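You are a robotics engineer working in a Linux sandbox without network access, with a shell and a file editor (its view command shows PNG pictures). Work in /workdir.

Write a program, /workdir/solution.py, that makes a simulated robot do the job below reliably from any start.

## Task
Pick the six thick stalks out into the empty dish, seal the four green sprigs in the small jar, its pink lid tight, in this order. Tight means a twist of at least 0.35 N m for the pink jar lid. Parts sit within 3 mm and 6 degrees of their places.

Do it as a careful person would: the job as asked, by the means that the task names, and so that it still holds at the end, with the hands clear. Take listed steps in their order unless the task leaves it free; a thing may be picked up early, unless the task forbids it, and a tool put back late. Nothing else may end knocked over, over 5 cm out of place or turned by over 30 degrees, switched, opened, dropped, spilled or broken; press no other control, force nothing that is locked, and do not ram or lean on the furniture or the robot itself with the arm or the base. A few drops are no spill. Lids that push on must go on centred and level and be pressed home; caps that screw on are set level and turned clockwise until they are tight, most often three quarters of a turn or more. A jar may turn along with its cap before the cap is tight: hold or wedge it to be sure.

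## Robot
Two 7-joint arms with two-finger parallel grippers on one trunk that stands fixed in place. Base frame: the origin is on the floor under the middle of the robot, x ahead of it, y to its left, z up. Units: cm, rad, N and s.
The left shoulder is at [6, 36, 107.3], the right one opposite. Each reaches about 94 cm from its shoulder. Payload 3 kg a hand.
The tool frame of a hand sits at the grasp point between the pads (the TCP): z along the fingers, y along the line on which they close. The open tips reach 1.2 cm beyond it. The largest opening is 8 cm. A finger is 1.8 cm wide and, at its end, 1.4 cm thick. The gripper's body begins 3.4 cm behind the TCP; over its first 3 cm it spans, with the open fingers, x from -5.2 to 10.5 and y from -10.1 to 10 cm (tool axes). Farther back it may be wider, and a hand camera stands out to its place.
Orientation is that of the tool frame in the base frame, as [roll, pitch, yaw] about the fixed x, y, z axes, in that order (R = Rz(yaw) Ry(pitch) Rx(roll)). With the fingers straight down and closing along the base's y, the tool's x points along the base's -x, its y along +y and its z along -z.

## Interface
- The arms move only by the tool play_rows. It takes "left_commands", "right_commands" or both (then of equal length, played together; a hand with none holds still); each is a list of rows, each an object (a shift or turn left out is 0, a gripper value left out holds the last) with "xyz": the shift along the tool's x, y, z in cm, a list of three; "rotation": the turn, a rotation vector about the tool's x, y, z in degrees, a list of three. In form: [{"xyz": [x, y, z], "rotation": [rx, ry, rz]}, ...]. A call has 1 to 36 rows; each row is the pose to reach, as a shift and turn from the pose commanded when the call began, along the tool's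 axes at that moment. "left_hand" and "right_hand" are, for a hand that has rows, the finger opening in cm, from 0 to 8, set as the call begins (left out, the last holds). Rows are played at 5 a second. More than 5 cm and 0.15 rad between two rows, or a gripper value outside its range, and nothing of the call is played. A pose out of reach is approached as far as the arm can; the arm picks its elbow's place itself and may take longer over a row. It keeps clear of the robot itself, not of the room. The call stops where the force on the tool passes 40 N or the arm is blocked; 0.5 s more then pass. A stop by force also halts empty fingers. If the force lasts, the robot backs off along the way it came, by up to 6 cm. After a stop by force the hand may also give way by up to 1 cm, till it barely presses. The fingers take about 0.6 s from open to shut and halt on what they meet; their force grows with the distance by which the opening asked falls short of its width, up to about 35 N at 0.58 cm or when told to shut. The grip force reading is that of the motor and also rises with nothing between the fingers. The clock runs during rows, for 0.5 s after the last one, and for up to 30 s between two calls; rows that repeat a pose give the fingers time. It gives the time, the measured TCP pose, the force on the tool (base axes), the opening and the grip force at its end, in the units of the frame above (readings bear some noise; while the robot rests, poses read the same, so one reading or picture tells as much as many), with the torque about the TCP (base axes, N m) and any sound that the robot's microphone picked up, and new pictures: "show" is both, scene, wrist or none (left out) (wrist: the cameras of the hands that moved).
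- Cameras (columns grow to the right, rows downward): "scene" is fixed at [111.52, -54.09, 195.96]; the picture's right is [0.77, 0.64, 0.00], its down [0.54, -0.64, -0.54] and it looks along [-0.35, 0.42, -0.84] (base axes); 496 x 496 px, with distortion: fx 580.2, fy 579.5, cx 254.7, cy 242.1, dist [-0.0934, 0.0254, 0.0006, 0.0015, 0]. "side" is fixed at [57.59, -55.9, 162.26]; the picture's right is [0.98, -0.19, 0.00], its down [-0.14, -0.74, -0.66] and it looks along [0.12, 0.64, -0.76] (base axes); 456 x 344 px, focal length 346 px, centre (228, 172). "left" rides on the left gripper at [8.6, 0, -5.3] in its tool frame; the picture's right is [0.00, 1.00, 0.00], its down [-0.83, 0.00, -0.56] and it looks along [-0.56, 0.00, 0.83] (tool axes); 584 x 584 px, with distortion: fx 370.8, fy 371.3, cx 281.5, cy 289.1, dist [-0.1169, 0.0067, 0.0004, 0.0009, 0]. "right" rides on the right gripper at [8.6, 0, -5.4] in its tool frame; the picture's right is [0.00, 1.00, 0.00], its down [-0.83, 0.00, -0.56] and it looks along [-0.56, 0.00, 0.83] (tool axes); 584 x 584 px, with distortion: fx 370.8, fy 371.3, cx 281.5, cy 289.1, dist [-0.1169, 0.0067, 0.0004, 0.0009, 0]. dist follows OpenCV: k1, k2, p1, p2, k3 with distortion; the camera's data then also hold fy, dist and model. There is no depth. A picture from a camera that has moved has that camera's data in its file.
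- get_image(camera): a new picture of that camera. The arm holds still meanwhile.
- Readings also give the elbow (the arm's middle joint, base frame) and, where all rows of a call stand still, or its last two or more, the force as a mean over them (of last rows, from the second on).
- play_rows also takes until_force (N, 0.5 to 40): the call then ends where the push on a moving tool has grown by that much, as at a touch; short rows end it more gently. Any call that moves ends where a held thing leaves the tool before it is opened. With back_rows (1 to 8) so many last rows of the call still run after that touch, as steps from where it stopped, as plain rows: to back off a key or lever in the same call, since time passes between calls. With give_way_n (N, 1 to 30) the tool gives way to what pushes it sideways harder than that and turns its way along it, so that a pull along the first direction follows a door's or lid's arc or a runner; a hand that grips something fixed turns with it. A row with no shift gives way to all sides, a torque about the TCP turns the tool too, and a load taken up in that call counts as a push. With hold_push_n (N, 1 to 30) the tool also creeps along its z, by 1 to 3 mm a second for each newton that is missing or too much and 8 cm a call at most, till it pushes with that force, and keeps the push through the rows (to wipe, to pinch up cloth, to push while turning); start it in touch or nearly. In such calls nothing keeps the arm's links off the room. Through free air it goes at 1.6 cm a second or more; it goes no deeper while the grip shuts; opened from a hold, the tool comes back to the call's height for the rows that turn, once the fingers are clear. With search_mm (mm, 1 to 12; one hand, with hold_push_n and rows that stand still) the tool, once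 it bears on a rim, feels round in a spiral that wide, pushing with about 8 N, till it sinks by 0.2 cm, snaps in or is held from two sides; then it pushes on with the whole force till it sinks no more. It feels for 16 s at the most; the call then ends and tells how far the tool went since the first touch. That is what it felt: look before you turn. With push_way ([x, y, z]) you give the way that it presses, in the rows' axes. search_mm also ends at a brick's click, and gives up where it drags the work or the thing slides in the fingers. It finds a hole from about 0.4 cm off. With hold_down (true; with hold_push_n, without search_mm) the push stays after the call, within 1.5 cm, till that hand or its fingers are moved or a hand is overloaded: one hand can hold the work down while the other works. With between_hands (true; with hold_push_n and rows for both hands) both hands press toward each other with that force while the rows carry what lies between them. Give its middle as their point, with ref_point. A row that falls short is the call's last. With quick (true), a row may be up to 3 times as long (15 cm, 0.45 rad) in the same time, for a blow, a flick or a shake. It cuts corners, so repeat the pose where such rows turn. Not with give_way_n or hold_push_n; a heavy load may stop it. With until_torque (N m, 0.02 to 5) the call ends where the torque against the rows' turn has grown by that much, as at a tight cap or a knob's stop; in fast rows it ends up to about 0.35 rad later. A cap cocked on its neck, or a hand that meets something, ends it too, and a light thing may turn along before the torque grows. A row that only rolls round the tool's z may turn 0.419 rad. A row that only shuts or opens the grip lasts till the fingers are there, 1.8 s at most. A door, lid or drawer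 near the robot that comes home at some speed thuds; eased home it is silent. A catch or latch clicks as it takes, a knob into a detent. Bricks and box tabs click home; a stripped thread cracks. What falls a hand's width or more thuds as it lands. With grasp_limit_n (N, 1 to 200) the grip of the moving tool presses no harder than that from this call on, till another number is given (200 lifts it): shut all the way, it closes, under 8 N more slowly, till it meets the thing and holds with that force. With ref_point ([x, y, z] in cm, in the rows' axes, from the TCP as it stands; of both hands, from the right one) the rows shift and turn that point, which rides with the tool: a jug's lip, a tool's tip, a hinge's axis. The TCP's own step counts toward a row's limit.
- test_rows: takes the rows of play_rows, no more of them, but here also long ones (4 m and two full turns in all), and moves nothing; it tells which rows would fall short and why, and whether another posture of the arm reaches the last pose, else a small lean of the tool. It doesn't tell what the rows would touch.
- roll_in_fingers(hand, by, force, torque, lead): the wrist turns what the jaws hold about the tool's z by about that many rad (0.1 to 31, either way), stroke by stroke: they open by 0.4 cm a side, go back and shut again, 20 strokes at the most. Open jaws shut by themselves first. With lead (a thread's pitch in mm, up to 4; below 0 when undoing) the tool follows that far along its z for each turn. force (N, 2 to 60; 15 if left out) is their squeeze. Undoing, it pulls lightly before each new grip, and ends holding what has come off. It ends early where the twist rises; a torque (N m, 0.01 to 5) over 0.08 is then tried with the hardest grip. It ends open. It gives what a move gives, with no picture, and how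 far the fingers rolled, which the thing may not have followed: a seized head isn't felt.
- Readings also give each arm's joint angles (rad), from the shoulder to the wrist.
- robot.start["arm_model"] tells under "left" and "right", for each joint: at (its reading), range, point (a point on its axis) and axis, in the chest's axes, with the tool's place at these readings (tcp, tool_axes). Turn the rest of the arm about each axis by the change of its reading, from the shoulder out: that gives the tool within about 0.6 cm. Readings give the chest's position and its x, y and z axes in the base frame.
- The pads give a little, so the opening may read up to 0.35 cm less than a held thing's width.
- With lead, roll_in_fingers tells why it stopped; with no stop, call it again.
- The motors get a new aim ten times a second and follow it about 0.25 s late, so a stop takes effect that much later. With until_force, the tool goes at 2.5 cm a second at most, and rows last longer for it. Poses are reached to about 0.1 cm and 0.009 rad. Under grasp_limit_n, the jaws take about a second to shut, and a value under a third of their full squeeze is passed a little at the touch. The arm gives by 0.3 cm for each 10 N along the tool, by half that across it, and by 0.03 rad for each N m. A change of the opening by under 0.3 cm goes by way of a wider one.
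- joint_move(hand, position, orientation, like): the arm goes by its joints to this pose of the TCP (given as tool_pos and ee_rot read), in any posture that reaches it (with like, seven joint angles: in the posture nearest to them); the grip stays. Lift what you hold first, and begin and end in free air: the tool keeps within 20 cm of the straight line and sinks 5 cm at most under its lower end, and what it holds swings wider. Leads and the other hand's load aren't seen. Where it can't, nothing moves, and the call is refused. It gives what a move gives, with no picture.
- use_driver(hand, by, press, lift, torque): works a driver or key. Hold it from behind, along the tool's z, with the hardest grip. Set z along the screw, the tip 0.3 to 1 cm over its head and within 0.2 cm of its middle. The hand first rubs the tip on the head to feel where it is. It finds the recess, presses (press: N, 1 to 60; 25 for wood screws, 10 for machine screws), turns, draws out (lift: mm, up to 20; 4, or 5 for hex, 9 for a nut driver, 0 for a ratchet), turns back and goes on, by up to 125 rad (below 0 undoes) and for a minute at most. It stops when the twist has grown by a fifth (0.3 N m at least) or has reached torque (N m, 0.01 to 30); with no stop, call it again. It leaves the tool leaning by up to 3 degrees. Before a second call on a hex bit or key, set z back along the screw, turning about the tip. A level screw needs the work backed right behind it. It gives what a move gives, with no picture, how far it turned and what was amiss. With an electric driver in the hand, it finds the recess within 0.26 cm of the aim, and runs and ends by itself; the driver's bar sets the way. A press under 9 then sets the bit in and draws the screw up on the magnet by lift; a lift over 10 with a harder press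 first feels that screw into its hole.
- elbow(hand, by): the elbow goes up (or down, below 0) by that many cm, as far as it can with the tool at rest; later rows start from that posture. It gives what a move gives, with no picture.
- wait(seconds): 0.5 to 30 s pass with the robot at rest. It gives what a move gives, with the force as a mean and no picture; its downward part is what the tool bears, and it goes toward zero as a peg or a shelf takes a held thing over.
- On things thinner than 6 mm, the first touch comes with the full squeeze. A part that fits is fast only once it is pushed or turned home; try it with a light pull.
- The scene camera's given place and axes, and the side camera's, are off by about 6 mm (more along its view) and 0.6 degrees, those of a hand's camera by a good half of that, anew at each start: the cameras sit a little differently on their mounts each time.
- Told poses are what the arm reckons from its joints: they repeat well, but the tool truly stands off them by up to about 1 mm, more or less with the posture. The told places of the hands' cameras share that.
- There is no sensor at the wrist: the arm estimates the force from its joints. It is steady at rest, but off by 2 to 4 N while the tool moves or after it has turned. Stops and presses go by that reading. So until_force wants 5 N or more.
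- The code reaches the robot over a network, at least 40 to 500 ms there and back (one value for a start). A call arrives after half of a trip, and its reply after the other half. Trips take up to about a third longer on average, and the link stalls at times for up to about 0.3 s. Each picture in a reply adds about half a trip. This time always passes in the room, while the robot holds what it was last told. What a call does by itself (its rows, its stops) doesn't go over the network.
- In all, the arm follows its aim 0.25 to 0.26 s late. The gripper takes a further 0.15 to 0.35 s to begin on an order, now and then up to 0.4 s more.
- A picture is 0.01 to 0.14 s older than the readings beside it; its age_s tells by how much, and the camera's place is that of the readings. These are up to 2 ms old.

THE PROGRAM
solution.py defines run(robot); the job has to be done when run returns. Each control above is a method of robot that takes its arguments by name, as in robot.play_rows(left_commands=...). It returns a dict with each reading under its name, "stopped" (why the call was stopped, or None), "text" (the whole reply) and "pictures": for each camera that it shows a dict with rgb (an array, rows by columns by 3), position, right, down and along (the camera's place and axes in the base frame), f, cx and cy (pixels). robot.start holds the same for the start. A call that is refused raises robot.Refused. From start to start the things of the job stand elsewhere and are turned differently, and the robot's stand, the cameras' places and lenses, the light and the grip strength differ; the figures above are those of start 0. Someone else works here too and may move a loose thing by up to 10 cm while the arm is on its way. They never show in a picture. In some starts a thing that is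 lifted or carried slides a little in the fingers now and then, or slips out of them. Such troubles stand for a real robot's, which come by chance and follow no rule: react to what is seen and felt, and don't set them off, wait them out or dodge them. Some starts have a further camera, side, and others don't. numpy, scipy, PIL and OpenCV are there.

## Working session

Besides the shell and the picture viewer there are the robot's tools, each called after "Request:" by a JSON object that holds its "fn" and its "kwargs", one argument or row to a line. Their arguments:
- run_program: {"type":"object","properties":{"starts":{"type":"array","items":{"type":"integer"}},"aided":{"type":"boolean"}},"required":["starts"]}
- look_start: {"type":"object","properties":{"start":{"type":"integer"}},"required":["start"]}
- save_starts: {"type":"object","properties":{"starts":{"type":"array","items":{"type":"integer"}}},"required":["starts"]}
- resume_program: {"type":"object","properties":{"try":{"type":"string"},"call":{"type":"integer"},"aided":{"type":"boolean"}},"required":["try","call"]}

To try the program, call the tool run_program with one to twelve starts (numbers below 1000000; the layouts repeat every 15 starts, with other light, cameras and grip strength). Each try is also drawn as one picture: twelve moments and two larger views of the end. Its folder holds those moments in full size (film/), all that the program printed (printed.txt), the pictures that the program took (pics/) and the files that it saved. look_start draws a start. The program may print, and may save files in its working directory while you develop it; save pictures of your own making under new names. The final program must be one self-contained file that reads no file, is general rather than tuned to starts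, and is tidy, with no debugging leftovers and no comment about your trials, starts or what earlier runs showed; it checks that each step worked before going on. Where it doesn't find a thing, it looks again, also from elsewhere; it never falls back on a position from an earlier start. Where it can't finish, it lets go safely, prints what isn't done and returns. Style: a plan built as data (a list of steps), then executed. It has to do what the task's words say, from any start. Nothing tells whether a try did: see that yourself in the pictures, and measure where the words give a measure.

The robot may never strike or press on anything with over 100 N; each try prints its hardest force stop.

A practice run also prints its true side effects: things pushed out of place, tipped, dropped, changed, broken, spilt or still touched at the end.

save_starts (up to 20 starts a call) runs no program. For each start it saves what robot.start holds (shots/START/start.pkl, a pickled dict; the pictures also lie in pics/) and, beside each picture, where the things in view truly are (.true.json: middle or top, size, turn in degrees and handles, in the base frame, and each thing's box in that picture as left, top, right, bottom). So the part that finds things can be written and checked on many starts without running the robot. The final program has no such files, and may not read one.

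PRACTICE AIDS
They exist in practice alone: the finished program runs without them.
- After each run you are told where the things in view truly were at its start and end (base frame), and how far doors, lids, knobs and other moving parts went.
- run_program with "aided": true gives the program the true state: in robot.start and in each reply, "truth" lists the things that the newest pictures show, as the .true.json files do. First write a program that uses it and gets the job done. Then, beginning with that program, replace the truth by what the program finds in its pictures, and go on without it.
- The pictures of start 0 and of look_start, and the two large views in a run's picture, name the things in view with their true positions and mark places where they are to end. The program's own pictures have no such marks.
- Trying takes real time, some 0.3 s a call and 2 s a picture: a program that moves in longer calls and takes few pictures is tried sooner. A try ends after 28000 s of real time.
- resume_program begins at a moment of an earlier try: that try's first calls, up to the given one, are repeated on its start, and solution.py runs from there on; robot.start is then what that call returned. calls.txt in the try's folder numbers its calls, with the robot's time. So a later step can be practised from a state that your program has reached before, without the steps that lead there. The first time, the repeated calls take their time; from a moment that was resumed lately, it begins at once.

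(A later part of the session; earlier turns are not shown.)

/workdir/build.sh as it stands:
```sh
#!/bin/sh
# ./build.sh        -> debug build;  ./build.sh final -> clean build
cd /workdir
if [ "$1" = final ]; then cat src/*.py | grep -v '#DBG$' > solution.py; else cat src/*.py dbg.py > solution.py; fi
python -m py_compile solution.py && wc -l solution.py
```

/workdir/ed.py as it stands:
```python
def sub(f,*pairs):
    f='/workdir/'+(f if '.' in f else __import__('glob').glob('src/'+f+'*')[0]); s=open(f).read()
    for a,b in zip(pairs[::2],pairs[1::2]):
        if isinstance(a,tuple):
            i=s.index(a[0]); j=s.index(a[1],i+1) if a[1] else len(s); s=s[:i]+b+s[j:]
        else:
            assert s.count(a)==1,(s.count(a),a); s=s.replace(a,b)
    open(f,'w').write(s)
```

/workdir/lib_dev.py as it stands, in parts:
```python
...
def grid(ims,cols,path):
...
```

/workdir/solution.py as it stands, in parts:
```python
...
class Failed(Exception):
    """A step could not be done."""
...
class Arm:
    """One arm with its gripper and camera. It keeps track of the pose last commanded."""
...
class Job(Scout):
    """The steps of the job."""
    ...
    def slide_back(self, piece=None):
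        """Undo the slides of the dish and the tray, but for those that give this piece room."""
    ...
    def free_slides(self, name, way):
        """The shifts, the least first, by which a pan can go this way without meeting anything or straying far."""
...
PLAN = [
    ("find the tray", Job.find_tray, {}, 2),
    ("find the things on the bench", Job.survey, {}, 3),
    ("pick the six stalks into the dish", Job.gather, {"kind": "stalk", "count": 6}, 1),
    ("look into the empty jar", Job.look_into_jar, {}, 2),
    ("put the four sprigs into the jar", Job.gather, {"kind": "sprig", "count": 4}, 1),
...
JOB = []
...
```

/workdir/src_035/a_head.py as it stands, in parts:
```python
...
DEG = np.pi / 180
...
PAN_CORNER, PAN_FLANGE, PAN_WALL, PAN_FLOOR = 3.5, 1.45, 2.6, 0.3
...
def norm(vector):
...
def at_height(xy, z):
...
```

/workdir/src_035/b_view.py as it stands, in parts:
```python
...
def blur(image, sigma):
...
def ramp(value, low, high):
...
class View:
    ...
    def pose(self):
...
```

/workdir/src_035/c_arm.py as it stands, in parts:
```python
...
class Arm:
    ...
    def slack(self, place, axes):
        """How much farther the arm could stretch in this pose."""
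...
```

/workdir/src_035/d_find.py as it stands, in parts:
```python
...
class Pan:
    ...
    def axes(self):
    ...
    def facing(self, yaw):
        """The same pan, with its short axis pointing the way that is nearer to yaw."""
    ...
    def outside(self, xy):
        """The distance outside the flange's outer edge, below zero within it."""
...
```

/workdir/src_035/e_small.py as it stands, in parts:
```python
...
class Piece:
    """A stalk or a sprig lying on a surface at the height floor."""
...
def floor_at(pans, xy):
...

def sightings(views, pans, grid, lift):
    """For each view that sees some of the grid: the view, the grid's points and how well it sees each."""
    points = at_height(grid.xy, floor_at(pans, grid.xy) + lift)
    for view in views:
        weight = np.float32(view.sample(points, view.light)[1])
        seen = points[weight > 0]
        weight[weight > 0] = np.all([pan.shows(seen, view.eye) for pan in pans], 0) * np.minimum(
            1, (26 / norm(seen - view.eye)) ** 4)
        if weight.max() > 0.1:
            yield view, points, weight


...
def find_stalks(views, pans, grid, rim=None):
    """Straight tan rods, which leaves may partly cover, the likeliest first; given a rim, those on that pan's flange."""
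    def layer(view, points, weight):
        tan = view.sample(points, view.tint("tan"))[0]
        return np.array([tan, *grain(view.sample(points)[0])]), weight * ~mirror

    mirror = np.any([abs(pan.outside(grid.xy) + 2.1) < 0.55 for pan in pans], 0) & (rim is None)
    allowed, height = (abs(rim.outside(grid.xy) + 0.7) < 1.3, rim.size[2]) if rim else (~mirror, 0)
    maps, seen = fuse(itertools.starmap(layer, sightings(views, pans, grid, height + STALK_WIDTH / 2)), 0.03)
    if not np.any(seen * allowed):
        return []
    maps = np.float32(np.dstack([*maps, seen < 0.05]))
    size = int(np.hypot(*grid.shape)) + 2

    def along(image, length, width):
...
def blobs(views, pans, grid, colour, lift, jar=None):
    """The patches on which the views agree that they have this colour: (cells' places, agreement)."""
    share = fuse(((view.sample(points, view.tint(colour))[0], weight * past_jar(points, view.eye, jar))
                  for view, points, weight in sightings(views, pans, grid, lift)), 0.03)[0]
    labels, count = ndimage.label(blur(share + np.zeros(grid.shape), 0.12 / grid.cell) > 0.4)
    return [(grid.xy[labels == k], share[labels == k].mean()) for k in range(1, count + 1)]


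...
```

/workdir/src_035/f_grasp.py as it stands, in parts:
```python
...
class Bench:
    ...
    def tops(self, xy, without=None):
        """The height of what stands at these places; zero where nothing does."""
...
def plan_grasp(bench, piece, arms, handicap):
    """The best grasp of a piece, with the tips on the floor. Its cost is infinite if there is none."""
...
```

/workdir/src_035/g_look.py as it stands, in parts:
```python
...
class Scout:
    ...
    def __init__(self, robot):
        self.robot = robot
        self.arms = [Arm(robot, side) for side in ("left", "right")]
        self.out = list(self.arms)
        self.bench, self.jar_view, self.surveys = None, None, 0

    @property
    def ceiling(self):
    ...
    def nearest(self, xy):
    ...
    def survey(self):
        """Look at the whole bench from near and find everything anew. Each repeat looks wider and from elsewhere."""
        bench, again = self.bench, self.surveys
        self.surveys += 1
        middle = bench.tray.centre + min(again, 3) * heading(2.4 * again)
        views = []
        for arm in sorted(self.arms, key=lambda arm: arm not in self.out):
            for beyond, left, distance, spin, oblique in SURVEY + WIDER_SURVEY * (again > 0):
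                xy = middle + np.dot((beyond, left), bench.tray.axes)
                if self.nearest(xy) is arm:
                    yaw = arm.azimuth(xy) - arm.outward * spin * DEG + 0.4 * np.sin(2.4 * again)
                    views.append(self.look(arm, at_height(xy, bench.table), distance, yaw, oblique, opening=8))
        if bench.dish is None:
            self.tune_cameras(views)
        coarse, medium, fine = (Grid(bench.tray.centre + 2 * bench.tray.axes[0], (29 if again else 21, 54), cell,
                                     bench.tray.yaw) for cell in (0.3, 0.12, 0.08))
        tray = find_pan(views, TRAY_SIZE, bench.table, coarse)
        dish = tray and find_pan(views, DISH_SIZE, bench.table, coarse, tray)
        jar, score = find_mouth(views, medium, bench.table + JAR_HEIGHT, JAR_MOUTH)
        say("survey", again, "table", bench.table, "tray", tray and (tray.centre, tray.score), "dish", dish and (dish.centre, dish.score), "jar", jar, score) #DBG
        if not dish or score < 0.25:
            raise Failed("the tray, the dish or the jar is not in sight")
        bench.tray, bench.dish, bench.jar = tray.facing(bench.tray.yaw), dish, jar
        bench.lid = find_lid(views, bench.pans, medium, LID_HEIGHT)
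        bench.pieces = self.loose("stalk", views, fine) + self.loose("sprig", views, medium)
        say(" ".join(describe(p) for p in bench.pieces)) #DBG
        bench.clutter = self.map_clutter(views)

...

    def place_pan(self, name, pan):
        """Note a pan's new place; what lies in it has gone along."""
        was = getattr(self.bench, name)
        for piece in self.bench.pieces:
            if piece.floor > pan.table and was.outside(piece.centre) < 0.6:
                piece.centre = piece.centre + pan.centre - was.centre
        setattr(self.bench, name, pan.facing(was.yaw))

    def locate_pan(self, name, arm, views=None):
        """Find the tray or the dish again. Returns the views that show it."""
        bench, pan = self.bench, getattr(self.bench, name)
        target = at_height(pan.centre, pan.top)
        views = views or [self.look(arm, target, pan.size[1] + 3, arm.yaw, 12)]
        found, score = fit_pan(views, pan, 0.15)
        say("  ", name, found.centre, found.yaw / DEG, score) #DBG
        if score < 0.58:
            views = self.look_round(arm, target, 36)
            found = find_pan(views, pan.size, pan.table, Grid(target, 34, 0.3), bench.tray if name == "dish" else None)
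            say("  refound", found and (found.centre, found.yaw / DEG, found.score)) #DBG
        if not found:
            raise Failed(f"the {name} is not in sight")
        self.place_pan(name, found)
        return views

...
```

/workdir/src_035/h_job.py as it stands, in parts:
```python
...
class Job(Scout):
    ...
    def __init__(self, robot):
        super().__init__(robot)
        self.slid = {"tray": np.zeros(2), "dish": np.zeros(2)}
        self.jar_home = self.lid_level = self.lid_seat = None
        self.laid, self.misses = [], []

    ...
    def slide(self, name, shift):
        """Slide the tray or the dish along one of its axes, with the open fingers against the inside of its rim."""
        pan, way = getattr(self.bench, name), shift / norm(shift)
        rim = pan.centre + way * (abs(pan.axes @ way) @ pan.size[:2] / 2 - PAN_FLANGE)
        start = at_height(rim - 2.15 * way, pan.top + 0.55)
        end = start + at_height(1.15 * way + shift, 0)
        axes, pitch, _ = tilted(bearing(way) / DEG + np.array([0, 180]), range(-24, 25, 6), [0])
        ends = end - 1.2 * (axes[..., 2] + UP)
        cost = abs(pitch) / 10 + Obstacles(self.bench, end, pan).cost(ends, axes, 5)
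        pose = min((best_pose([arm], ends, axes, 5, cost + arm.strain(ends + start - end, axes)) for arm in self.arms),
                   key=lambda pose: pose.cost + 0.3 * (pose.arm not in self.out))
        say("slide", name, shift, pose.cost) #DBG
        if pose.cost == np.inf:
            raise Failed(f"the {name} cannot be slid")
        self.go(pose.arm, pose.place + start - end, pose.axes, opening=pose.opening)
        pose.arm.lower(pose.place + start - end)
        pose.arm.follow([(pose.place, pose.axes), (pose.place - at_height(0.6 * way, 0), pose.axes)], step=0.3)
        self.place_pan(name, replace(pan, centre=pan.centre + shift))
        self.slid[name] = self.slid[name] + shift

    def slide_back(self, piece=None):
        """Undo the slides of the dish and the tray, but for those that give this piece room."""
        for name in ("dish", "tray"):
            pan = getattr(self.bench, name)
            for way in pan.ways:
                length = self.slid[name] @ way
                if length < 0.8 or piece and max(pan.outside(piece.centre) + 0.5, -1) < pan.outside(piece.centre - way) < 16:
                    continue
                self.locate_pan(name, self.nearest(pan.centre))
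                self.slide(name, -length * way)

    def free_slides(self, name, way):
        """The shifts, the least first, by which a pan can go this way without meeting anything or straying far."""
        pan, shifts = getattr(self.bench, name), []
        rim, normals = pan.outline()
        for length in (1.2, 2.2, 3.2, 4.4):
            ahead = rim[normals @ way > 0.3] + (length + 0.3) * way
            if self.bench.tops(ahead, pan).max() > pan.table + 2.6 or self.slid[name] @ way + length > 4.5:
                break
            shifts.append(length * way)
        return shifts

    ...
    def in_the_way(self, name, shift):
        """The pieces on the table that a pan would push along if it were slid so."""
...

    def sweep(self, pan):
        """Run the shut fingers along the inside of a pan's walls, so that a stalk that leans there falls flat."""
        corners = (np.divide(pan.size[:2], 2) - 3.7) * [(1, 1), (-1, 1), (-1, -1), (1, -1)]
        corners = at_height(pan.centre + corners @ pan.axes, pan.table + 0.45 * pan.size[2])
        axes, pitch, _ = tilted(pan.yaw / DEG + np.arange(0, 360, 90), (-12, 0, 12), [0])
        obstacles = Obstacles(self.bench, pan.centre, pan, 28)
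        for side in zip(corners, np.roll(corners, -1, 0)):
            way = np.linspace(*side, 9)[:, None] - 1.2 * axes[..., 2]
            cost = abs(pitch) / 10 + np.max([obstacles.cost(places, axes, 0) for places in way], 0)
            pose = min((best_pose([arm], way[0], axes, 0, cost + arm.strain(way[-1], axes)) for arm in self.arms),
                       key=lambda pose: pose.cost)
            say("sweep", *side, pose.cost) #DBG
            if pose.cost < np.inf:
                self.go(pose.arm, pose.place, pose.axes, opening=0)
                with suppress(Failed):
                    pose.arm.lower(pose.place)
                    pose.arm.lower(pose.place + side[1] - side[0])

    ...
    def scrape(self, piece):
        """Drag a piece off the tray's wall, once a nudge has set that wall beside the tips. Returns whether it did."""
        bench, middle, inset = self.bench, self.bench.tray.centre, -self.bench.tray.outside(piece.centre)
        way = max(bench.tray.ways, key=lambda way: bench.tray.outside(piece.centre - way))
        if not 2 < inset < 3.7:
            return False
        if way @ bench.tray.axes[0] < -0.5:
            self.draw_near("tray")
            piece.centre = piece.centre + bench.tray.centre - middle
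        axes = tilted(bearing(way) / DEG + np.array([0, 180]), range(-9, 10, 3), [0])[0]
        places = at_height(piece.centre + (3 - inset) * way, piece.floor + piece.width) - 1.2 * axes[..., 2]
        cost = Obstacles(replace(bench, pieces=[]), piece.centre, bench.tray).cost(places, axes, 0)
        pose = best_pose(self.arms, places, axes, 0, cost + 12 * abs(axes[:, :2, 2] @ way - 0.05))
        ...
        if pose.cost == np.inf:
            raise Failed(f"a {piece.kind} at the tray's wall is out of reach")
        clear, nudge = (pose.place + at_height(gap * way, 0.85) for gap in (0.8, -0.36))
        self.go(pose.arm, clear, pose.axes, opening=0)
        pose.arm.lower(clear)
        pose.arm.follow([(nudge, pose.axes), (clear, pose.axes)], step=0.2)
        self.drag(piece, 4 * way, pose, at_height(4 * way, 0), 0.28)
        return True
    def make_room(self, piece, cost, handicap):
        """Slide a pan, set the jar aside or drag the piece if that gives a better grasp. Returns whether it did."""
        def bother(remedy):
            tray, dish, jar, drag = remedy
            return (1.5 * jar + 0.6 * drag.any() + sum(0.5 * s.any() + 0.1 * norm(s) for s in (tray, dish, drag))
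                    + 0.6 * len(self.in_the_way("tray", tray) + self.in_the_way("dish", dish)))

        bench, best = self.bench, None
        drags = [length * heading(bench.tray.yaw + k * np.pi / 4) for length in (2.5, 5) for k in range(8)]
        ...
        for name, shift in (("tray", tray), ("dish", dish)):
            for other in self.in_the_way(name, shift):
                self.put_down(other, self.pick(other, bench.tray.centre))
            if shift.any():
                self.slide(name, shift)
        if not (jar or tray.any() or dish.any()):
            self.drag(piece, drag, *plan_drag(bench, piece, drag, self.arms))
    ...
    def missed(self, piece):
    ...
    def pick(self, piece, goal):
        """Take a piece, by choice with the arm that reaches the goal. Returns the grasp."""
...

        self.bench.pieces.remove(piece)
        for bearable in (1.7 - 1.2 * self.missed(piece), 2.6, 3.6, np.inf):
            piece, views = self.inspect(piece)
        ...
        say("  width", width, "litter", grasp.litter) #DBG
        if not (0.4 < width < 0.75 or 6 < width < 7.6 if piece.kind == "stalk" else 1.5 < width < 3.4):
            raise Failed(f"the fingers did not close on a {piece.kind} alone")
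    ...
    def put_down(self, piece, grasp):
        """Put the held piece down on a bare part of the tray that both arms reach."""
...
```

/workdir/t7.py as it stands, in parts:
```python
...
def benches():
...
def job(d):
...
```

```bash
cd /workdir && cat > t32.py <<'E'
from t7 import *
import dev,re,time
dev.say=lambda *a:None
d=benches()[int(sys.argv[1])]; kind=sys.argv[2]
for x,y,yaw in itertools.product(*[eval(a) for a in sys.argv[3:6]]):
    j=job(d); b=j.bench; b.pieces=[]; t=time.time(); c=np.array([x,y],float)
    p=Piece(kind,c,yaw*DEG,float(floor_at(b.pans,c)),1.,7. if kind=='stalk' else 3.1); acts=[]
    def slide(n,s): acts.append((n,s)); j.place_pan(n,replace(getattr(b,n),centre=getattr(b,n).centre+s))
    def mj(a): acts.append(('jar',)); b.jar=np.array([40.,90])
    def drag(p,s,q,*_): acts.append(('rake' if q.opening else 'press',s,np.round(q.axes[2,:2]/DEG),'s%.1f'%q.arm.slack(q.place,q.axes))); p.centre=p.centre+s
    j.slide=slide; j.set_jar_aside=mj; j.drag=drag
    for bear in (1.7,2.6,3.6,np.inf):
        g=plan_grasp(b,p,j.arms,lambda a:0)
        if g.cost<=bear or not j.make_room(p,g.cost,lambda a:0): break
    print(kind,x,y,yaw,g.dbg,'s%.1f'%g.arm.slack(g.place,g.axes),*[x for a in acts for x in a],'%ds'%(time.time()-t),flush=True)
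E
cat > e.py <<'E'
from ed import sub
sub('e',
'''def sightings(''','''def mirrored(pans, xy, top):
    """Whether places lie behind the inside of a pan's wall, from this inset down, where reflections show."""
    return np.any([(top < -pan.outside(xy)) & (-pan.outside(xy) < PAN_WALL + 0.07) for pan in pans], 0)


def sightings(''',
'mirror = np.any([abs(pan.outside(grid.xy) + 2.1) < 0.55 for pan in pans], 0) & (rim is None)','mirror = mirrored(pans, grid.xy, 1.55) & (rim is None)',
'blur(share + np.zeros(grid.shape), 0.12 / grid.cell) > 0.4)','blur(share * ~mirrored(pans, grid.xy, 2), 0.12 / grid.cell) > 0.4)')
sub('g',
'''        self.bench, self.jar_view, self.surveys = None, None, 0
''','''        self.bench, self.jar_view, self.surveys = None, None, 0
        self.slid = {"tray": np.zeros(2), "dish": np.zeros(2)}
''',
'''        bench.tray, bench.dish, bench.jar = tray.facing(bench.tray.yaw), dish, jar
''','''        bench.dish, bench.jar = bench.dish or dish, jar
        self.place_pan("tray", tray)
        self.place_pan("dish", dish)
''',
('    def place_pan(','    def locate_pan('),
'''    def place_pan(self, name, pan):
        """Note a pan's new place; what lies in it has gone along. A long shift is taken to be someone else's doing."""
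        was = getattr(self.bench, name)
        shift = pan.centre - was.centre
        for piece in self.bench.pieces:
            if piece.floor > pan.table and was.outside(piece.centre) < 0.6:
                piece.centre = piece.centre + shift
        self.slid[name] = self.slid[name] + shift * (norm(shift) < 7)
        setattr(self.bench, name, pan.facing(was.yaw))

''')
sub('h',
'''        self.slid = {"tray": np.zeros(2), "dish": np.zeros(2)}
''','',
'''        self.slid[name] = self.slid[name] + shift
''','',
'self.laid, self.misses = [], []','self.laid, self.misses, self.waiting = [], [], None',
'''                length = self.slid[name] @ way
                if length < 0.8 or piece and max(pan.outside(piece.centre) + 0.5, -1) < pan.outside(piece.centre - way) < 16:
                    continue
                self.locate_pan(name, self.nearest(pan.centre))
                self.slide(name, -length * way)
''','''                useful = piece and max(pan.outside(piece.centre) + 0.5, -1) < pan.outside(piece.centre - way) < 16
                shift = -min(self.slid[name] @ way, 6.6) * way
                if self.slid[name] @ way > 1.4 and not useful and not self.in_the_way(name, shift):
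                    self.locate_pan(name, self.nearest(pan.centre))
                    self.slide(name, shift)
''',
'''        for length in (1.2, 2.2, 3.2, 4.4):
            ahead = rim[normals @ way > 0.3] + (length + 0.3) * way
            if self.bench.tops(ahead, pan).max() > pan.table + 2.6 or self.slid[name] @ way + length > 4.5:
''','''        for length in np.arange(min(4.4 - self.slid[name] @ way, 6.6), 0.75, -1.1)[::-1]:
            ahead = rim[normals @ way > 0.3] + (length + 0.3) * way
            if self.bench.tops(ahead, pan).max() > pan.table + 2.6:
''',
'''            tray, dish, jar, drag = remedy
            return (1.5 * jar + 0.6 * drag.any() + sum(0.5 * s.any() + 0.1 * norm(s) for s in (tray, dish, drag))
                    + 0.6 * len(self.in_the_way("tray", tray) + self.in_the_way("dish", dish)))
''','''            tray, dish, jar, drag = remedy
            others = self.in_the_way("tray", tray) + self.in_the_way("dish", dish)
            return (1.5 * jar + 0.6 * drag.any() + sum(0.5 * s.any() + 0.1 * norm(s) for s in (tray, dish, drag))
                    + sum(np.inf if self.waiting else 0.6 for _ in others))
''',
'''            for other in self.in_the_way(name, shift):
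                self.put_down(other, self.pick(other, bench.tray.centre))
            if shift.any():
                self.slide(name, shift)
''','''            if shift.any():
                self.clear_and_slide(name, shift, piece)
''',
'''    def sweep(self, pan):''','''    def clear_and_slide(self, name, shift, piece):
        """Slide a pan for the sake of a piece, having first put the other pieces in its way into the tray."""
        bench, way, goal = self.bench, shift / norm(shift), self.slid[name] + shift
        others, outer, self.waiting = self.in_the_way(name, shift), self.waiting, piece
        bench.pieces.append(piece)
        try:
            for other in others:
                self.put_down(other, self.pick(other, bench.tray.centre))
        finally:
            bench.pieces, self.waiting = [other for other in bench.pieces if other is not piece], outer
        self.slide(name, min((goal - self.slid[name]) @ way, 6.6) * way)

    def sweep(self, pan):''',
'''        self.bench.pieces.remove(piece)
        for bearable in (1.7 - 1.2 * self.missed(piece), 2.6, 3.6, np.inf):''','''        self.bench.pieces = [other for other in self.bench.pieces if other is not piece]
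        for bearable in (1.7 - 1.2 * self.missed(piece), 2.6, 3.6, 4.5, np.inf):''',
'else 1.5 < width < 3.4','else 1.65 < width < 3.4',
'at_height(4 * way, 0), 0.28)','at_height(4 * way, 0), 0.28 if piece.kind == "stalk" else 0.1)',
'(3 - inset) * way','max(3 - inset, 0) * way',
'''        clear, nudge = (pose.place + at_height(gap * way, 0.85) for gap in (0.8, -0.36))
''','''        clear, nudge = (pose.place + at_height(gap * way, 0.85) for gap in (0.8, -0.36))
''')
E
python e.py && ./build.sh && grep -n "def fuse" -A12 src/b_view.py; (timeout 550 python t32.py 7 stalk "(81,82.8,83.6,84.6)" "(1,)" "(0,45,90,108)" > v/o1.txt & timeout 550 python t32.py 7 sprig "(81,82.8,83.6,84.6)" "(1,)" "(0,45,90,108)" > v/o2.txt; wait); cat v/o1.txt v/o2.txt
```

```text
1940 solution.py
134:def fuse(layers, prior=0.0):
135-    """The weighted mean of (values, weight) layers, and their total weight."""
136-    total = weights = 0
137-    for values, weight in layers:
138-        total, weights = total + values * weight, weights + np.float32(weight)
139-    return total / (weights + prior + 1e-6), weights
140-
141-
142-def crossing(view_a, rays_a, view_b, rays_b):
143-    """Where pairs of rays come closest, and by what angle they miss each other."""
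144-    (eye_a, axes_a), (eye_b, axes_b) = view_a.pose(), view_b.pose()
145-    a, b, base = rays_a @ axes_a.T, rays_b @ axes_b.T, eye_b - eye_a
146-    normal = np.cross(a, b)
stalk 81 1 0 l sh-0.8/0.0 sk0 lean[-12.   0.] w1.6 c0.7 s1.5 tray [-2.2 -0. ] 3s
stalk 81 1 45 r sh-2.4/0.0 sk0 lean[-6.  2.] w1.6 c1.3 s0.4 tray [-4.4 -0. ] 6s
stalk 81 1 90 l sh0.0/0.0 sk90 lean[-12.   0.] w8.0 c3.5 s0.8 tray [-2.2 -0. ] 13s
stalk 81 1 108 l sh1.6/0.0 sk0 lean[-12.  -2.] w1.6 c1.4 s0.3 tray [-4.4 -0. ] 7s
stalk 82.8 1 0 l sh-2.4/0.0 sk0 lean[-12.   0.] w1.6 c0.9 s1.3 tray [-2.2 -0. ] 3s
stalk 82.8 1 45 r sh-2.4/0.0 sk-15 lean[12. -2.] w2.1 c1.8 s0.8 tray [-3.3 -0. ] 11s
stalk 82.8 1 90 l sh0.0/0.0 sk90 lean[-18.  -1.] w8.0 c4.5 s0.7 12s
stalk 82.8 1 108 l sh0.8/0.0 sk15 lean[-23.  -5.] w2.1 c3.1 s1.1 tray [-4.4 -0. ] 13s
stalk 83.6 1 0 l sh-2.4/0.0 sk0 lean[-12.   0.] w1.6 c1.1 s0.6 tray [-2.2 -0. ] 6s
stalk 83.6 1 45 r sh0.0/0.0 sk-15 lean[23.  0.] w2.1 c1.8 s0.8 tray [-4.4 -0. ] 17s
stalk 83.6 1 90 l sh0.0/0.0 sk90 lean[18.  0.] w8.0 c3.5 s2.2 tray [-4.4 -0. ] rake [-1.77  1.77] [34.  0.] s2.0 18s
stalk 83.6 1 108 l sh1.6/0.0 sk15 lean[-23.  -5.] w2.1 c2.9 s0.8 tray [-4.4 -0. ] 14s
stalk 84.6 1 0 l sh-2.4/0.0 sk0 lean[-18.   0.] w1.6 c1.6 s1.1 0s
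stalk 84.6 1 45 l sh-1.6/0.0 sk-15 lean[23.  0.] w2.1 c1.7 s0.8 tray [-4.4 -0. ] rake [0. 5.] [30.  0.] s1.6 26s
stalk 84.6 1 90 l sh-2.4/0.0 sk-60 lean[-6.  5.] w5.6 cinf s-7.2 12s
stalk 84.6 1 108 l sh2.4/0.0 sk15 lean[-23.  -5.] w2.1 c4.5 s0.4 tray [-3.3 -0. ] 13s
sprig 81 1 0 l sh0.0/0.0 sk0 lean[-12.   0.] w3.4 c0.8 s0.9 tray [-2.2 -0. ] 2s
sprig 81 1 45 r sh0.0/0.0 sk-16 lean[18. -8.] w3.7 c2.9 s1.9 tray [-4.4 -0. ] 9s
sprig 81 1 90 l sh0.0/0.0 sk90 lean[-12.   0.] w4.2 c2.3 s0.9 tray [-2.2 -0. ] 6s
sprig 81 1 108 l sh0.5/0.0 sk0 lean[-23.  -7.] w3.4 c2.3 s0.5 tray [-4.4 -0. ] 7s
sprig 82.8 1 0 l sh0.0/0.0 sk0 lean[-12.  -8.] w3.4 c1.8 s0.3 2s
sprig 82.8 1 45 r sh0.0/0.0 sk-16 lean[23. -7.] w3.7 c3.3 s1.8 tray [-4.4 -0. ] 11s
sprig 82.8 1 90 l sh0.0/0.0 sk90 lean[18.  0.] w4.2 c2.4 s0.9 tray [-4.4 -0. ] 8s
sprig 82.8 1 108 r sh0.0/0.0 sk90 lean[23.  0.] w4.2 c2.6 s1.9 tray [-4.4 -0. ] 9s
sprig 83.6 1 0 l sh0.0/0.0 sk0 lean[23.  0.] w3.4 c1.0 s1.5 tray [-4.4 -0. ] 4s
sprig 83.6 1 45 r sh0.0/0.0 sk-16 lean[23.  0.] w3.7 c3.0 s1.2 tray [-4.4 -0. ] 10s
sprig 83.6 1 90 l sh0.0/0.0 sk90 lean[23.  0.] w4.2 c2.5 s1.5 tray [-4.4 -0. ] 8s
sprig 83.6 1 108 r sh0.0/0.0 sk90 lean[23.  0.] w4.2 c2.7 s1.2 tray [-4.4 -0. ] 14s
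sprig 84.6 1 0 l sh0.0/0.0 sk0 lean[23.  0.] w3.4 c1.5 s0.6 tray [-2.2 -0. ] 8s
sprig 84.6 1 45 r sh0.0/0.0 sk-16 lean[23.  0.] w3.7 c3.7 s0.3 tray [-3.3 -0. ] 18s
sprig 84.6 1 90 l sh0.0/0.0 sk90 lean[23.  0.] w4.2 c2.8 s0.6 tray [-3.3 -0. ] 14s
sprig 84.6 1 108 r sh0.0/0.0 sk90 lean[29.  0.] w4.2 c3.2 s1.3 tray [-3.3 -0. ] 15s
```

```bash
cd /workdir && cat > e.py <<'E'
from ed import sub
sub('h',
'''        for length in np.arange(min(4.4 - self.slid[name] @ way, 6.6), 0.75, -1.1)[::-1]:
''','''        for length in np.arange(min(LONGEST_SLIDE[name] - self.slid[name] @ way, 6.6), 0.75, -1.1)[::-1]:
''',
'''sum(0.5 * s.any() + 0.1 * norm(s) for s in (tray, dish, drag))
                    + sum(np.inf''','''sum(0.5 * s.any() + 0.1 * norm(s) for s in (tray, dish, drag))
                    + tray.any() * ramp(norm(self.slid["tray"] + tray), 4.5, 6.5) + sum(np.inf''',
'0.6 ** (self.missed(piece) + behind_tray)','0.6 ** min(self.missed(piece) + behind_tray, 4)')
sub('a','TRAVEL_HEIGHT = 14.0\n','TRAVEL_HEIGHT = 14.0\nLONGEST_SLIDE = {"tray": 6.6, "dish": 4.4}\n')
E
python e.py && ./build.sh && (timeout 570 python t32.py 7 stalk "(81,82.8,83.6,84.6,85.6)" "(1,)" "(75,90,100)" > v/o1.txt & timeout 570 python t32.py 7 stalk "(54,55,56)" "(1,)" "(75,90)" > v/o2.txt;  timeout 300 python t32.py 7 sprig "(54,55,56.5,60)" "(1,)" "(45,90)" >> v/o2.txt; wait); cat v/o1.txt v/o2.txt; grep -h "STOP" runs/035*/log.txt | cut -c1-200 | head
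```

```text
1941 solution.py
stalk 81 1 75 r sh-2.4/0.0 sk-15 lean[-12.   2.] w2.1 c1.6 s0.7 tray [-5.5 -0. ] 12s
stalk 81 1 90 l sh2.4/0.0 sk30 lean[-12.  -2.] w2.9 c2.7 s0.9 tray [-5.5 -0. ] 16s
stalk 81 1 100 l sh2.4/0.0 sk15 lean[-12.  -2.] w2.1 c1.5 s1.0 tray [-5.5 -0. ] 12s
stalk 82.8 1 75 r sh-2.4/0.0 sk-15 lean[-23.   5.] w2.1 c2.9 s1.0 tray [-5.5 -0. ] 20s
stalk 82.8 1 90 l sh0.0/0.0 sk90 lean[-18.  -1.] w8.0 c4.5 s0.7 17s
stalk 82.8 1 100 l sh2.4/0.0 sk15 lean[-18.  -2.] w2.1 c2.3 s0.5 tray [-6.6 -0. ] 16s
stalk 83.6 1 75 r sh-2.4/0.0 sk-15 lean[-23.   0.] w2.1 c2.0 s1.2 tray [-6.6 -0. ] 14s
stalk 83.6 1 90 l sh2.4/0.0 sk15 lean[-23.   2.] w2.1 c3.5 s0.7 tray [-6.6 -0. ] 25s
stalk 83.6 1 100 l sh2.4/0.0 sk15 lean[-23.   0.] w2.1 c2.0 s1.3 tray [-6.6 -0. ] 17s
stalk 84.6 1 75 r sh-2.4/0.0 sk-15 lean[-23.  -2.] w2.1 c2.1 s0.7 tray [-6.6 -0. ] 12s
stalk 84.6 1 90 l sh2.4/0.0 sk15 lean[-23.   5.] w2.1 c3.5 s0.4 tray [-6.6 -0. ] 14s
stalk 84.6 1 100 l sh2.4/0.0 sk15 lean[-23.   0.] w2.1 c2.3 s0.4 tray [-6.6 -0. ] 12s
stalk 85.6 1 75 l sh-2.4/0.0 sk-60 lean[-6.  5.] w5.6 cinf s-6.7 11s
stalk 85.6 1 90 l sh-2.4/0.0 sk-60 lean[-6.  5.] w5.6 cinf s-8.1 12s
stalk 85.6 1 100 l sh2.4/0.0 sk15 lean[-23.   5.] w2.1 c4.5 s0.5 tray [-5.5 -0. ] 13s
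stalk 54 1 75 r sh0.0/0.0 sk0 lean[0. 0.] w1.6 c0.2 s19.3 tray [2.2 0. ] 2s
stalk 54 1 90 r sh0.0/0.0 sk0 lean[0. 0.] w1.6 c0.2 s19.3 tray [2.2 0. ] 2s
stalk 55 1 75 r sh0.0/0.0 sk0 lean[0. 0.] w1.6 c0.2 s18.5 tray [3.3 0. ] 3s
stalk 55 1 90 r sh0.0/0.0 sk0 lean[0. 0.] w1.6 c0.2 s18.5 tray [3.3 0. ] 3s
stalk 56 1 75 r sh0.0/0.0 sk0 lean[0. 0.] w1.6 c0.2 s17.7 tray [4.4 0. ] 3s
stalk 56 1 90 r sh0.0/0.0 sk0 lean[0. 0.] w1.6 c0.2 s17.7 tray [4.4 0. ] 3s
sprig 54 1 45 r sh0.0/0.0 sk0 lean[0. 0.] w3.4 c0.2 s19.3 tray [3.3 0. ] 2s
sprig 54 1 90 r sh0.0/0.0 sk0 lean[0. 0.] w3.4 c0.2 s19.3 tray [3.3 0. ] 2s
sprig 55 1 45 r sh0.0/0.0 sk0 lean[0. 0.] w3.4 c0.2 s18.5 tray [4.4 0. ] 2s
sprig 55 1 90 r sh0.0/0.0 sk0 lean[0. 0.] w3.4 c0.2 s18.5 tray [4.4 0. ] 2s
sprig 56.5 1 45 r sh0.0/0.0 sk0 lean[-0. -8.] w3.4 c0.6 s17.7 tray [4.4 0. ] 3s
sprig 56.5 1 90 r sh0.0/0.0 sk0 lean[-0. -8.] w2.8 c0.8 s19.4 tray [4.4 0. ] 4s
sprig 60 1 45 r sh0.0/0.0 sk0 lean[0. 0.] w3.4 c0.2 s12.5 press [2.5 0. ] [0. 0.] s15.5 5s
sprig 60 1 90 r sh0.0/0.0 sk0 lean[0. 0.] w3.4 c0.2 s9.7 press [3.54 3.54] [0. 0.] s15.9 5s
 651 STOP right stopped in row 12 (right hand): the held thing left the tool; the commanded pose is now the measured one [69.25  6.5  90.45] 0.31
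 299 STOP right stopped in row 7 (right hand): the held thing left the tool; the commanded pose is now the measured one [67.43  1.93 91.47] 0.25
 312 STOP right stopped in row 15 (right hand): the held thing left the tool; the commanded pose is now the measured one [66.81  5.45 95.75] 0.24
 360 STOP left stopped in row 5 (left hand): the held thing left the tool; the commanded pose is now the measured one [76.97 14.33 82.64] 0.16
```

```bash
cd /workdir && cat > e.py <<'E'
from ed import sub
sub('h',
('    def slide_back(','    def free_slides('),
'''    def slide_back(self, piece=None):
        """Undo the slides of the dish and the tray; given a piece, not those that give it room or that others bar."""
        for name in ("dish", "tray"):
            pan = getattr(self.bench, name)
            for way in pan.ways:
                shift = -min(self.slid[name] @ way, 6.6) * way
                kept = piece and (max(pan.outside(piece.centre) + 0.5, -1) < pan.outside(piece.centre - way) < 16
                                  or self.in_the_way(name, shift))
                if self.slid[name] @ way > 1.4 and not kept:
                    self.locate_pan(name, self.nearest(pan.centre))
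                    self.slide(name, shift)

    def restore_pans(self):
        """Slide the pans back, and see that they stand where they stood."""
        self.slide_back()
        for name in ("dish", "tray"):
            self.locate_pan(name, self.nearest(getattr(self.bench, name).centre))
        if max(map(norm, self.slid.values())) > 2.5:
            raise Failed("a pan is not back in its place")

''',
'("slide the tray and the dish back", Job.slide_back, {}, 3)','("slide the tray and the dish back", Job.restore_pans, {}, 4)')
E
python e.py; cat > inject.py <<'E'

RNG = np.random.default_rng(); FUSE = {"rows": None, "n": {"stalk": 0, "sprig": 0}}
_pick = Job.pick
def pick2(self, piece, goal):
    FUSE["rows"] = None
    g = _pick(self, piece, goal)
    if FUSE["n"][piece.kind] < (5 if piece.kind == "stalk" else 1) and RNG.random() < 0.75: FUSE["rows"] = int(RNG.integers(2, 20 if piece.kind == "stalk" else 12)); FUSE["kind"] = piece.kind
    return g
Job.pick = pick2
_call = Arm.call
def call2(self, control, **a):
    key = f"{self.side}_commands"
    if not self.holding and self is JOB[0].out[0]: FUSE["rows"] = None
    if FUSE["rows"] is not None and self.holding and key in a:
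        if len(a[key]) >= FUSE["rows"] and "until_force" not in a:
            _call(self, control, **{key: a[key][:max(FUSE["rows"], 1)]})
            still = [{"xyz": [0, 0, 0]}]; w = self.width
            _call(self, control, **{key: still * 4, f"{self.side}_hand": min(8, w + 0.6)})
            _call(self, control, **{key: still * 4, f"{self.side}_hand": self.empty_width - 0.09})
            self.reply["stopped"] = "INJECTED: the held thing left the tool"; FUSE["rows"] = None; FUSE["n"][FUSE["kind"]] += 1
            return
        FUSE["rows"] -= len(a[key])
    _call(self, control, **a)
Arm.call = call2
PLAN[6:-1] = []
E
./build.sh; cat inject.py >> solution.py; python -c "import solution; print([p[0] for p in solution.PLAN])"
```

```text
1950 solution.py
['find the tray', 'find the things on the bench', 'pick the six stalks into the dish', 'look into the empty jar', 'put the four sprigs into the jar', 'slide the tray and the dish back', 'take the hands away']
```

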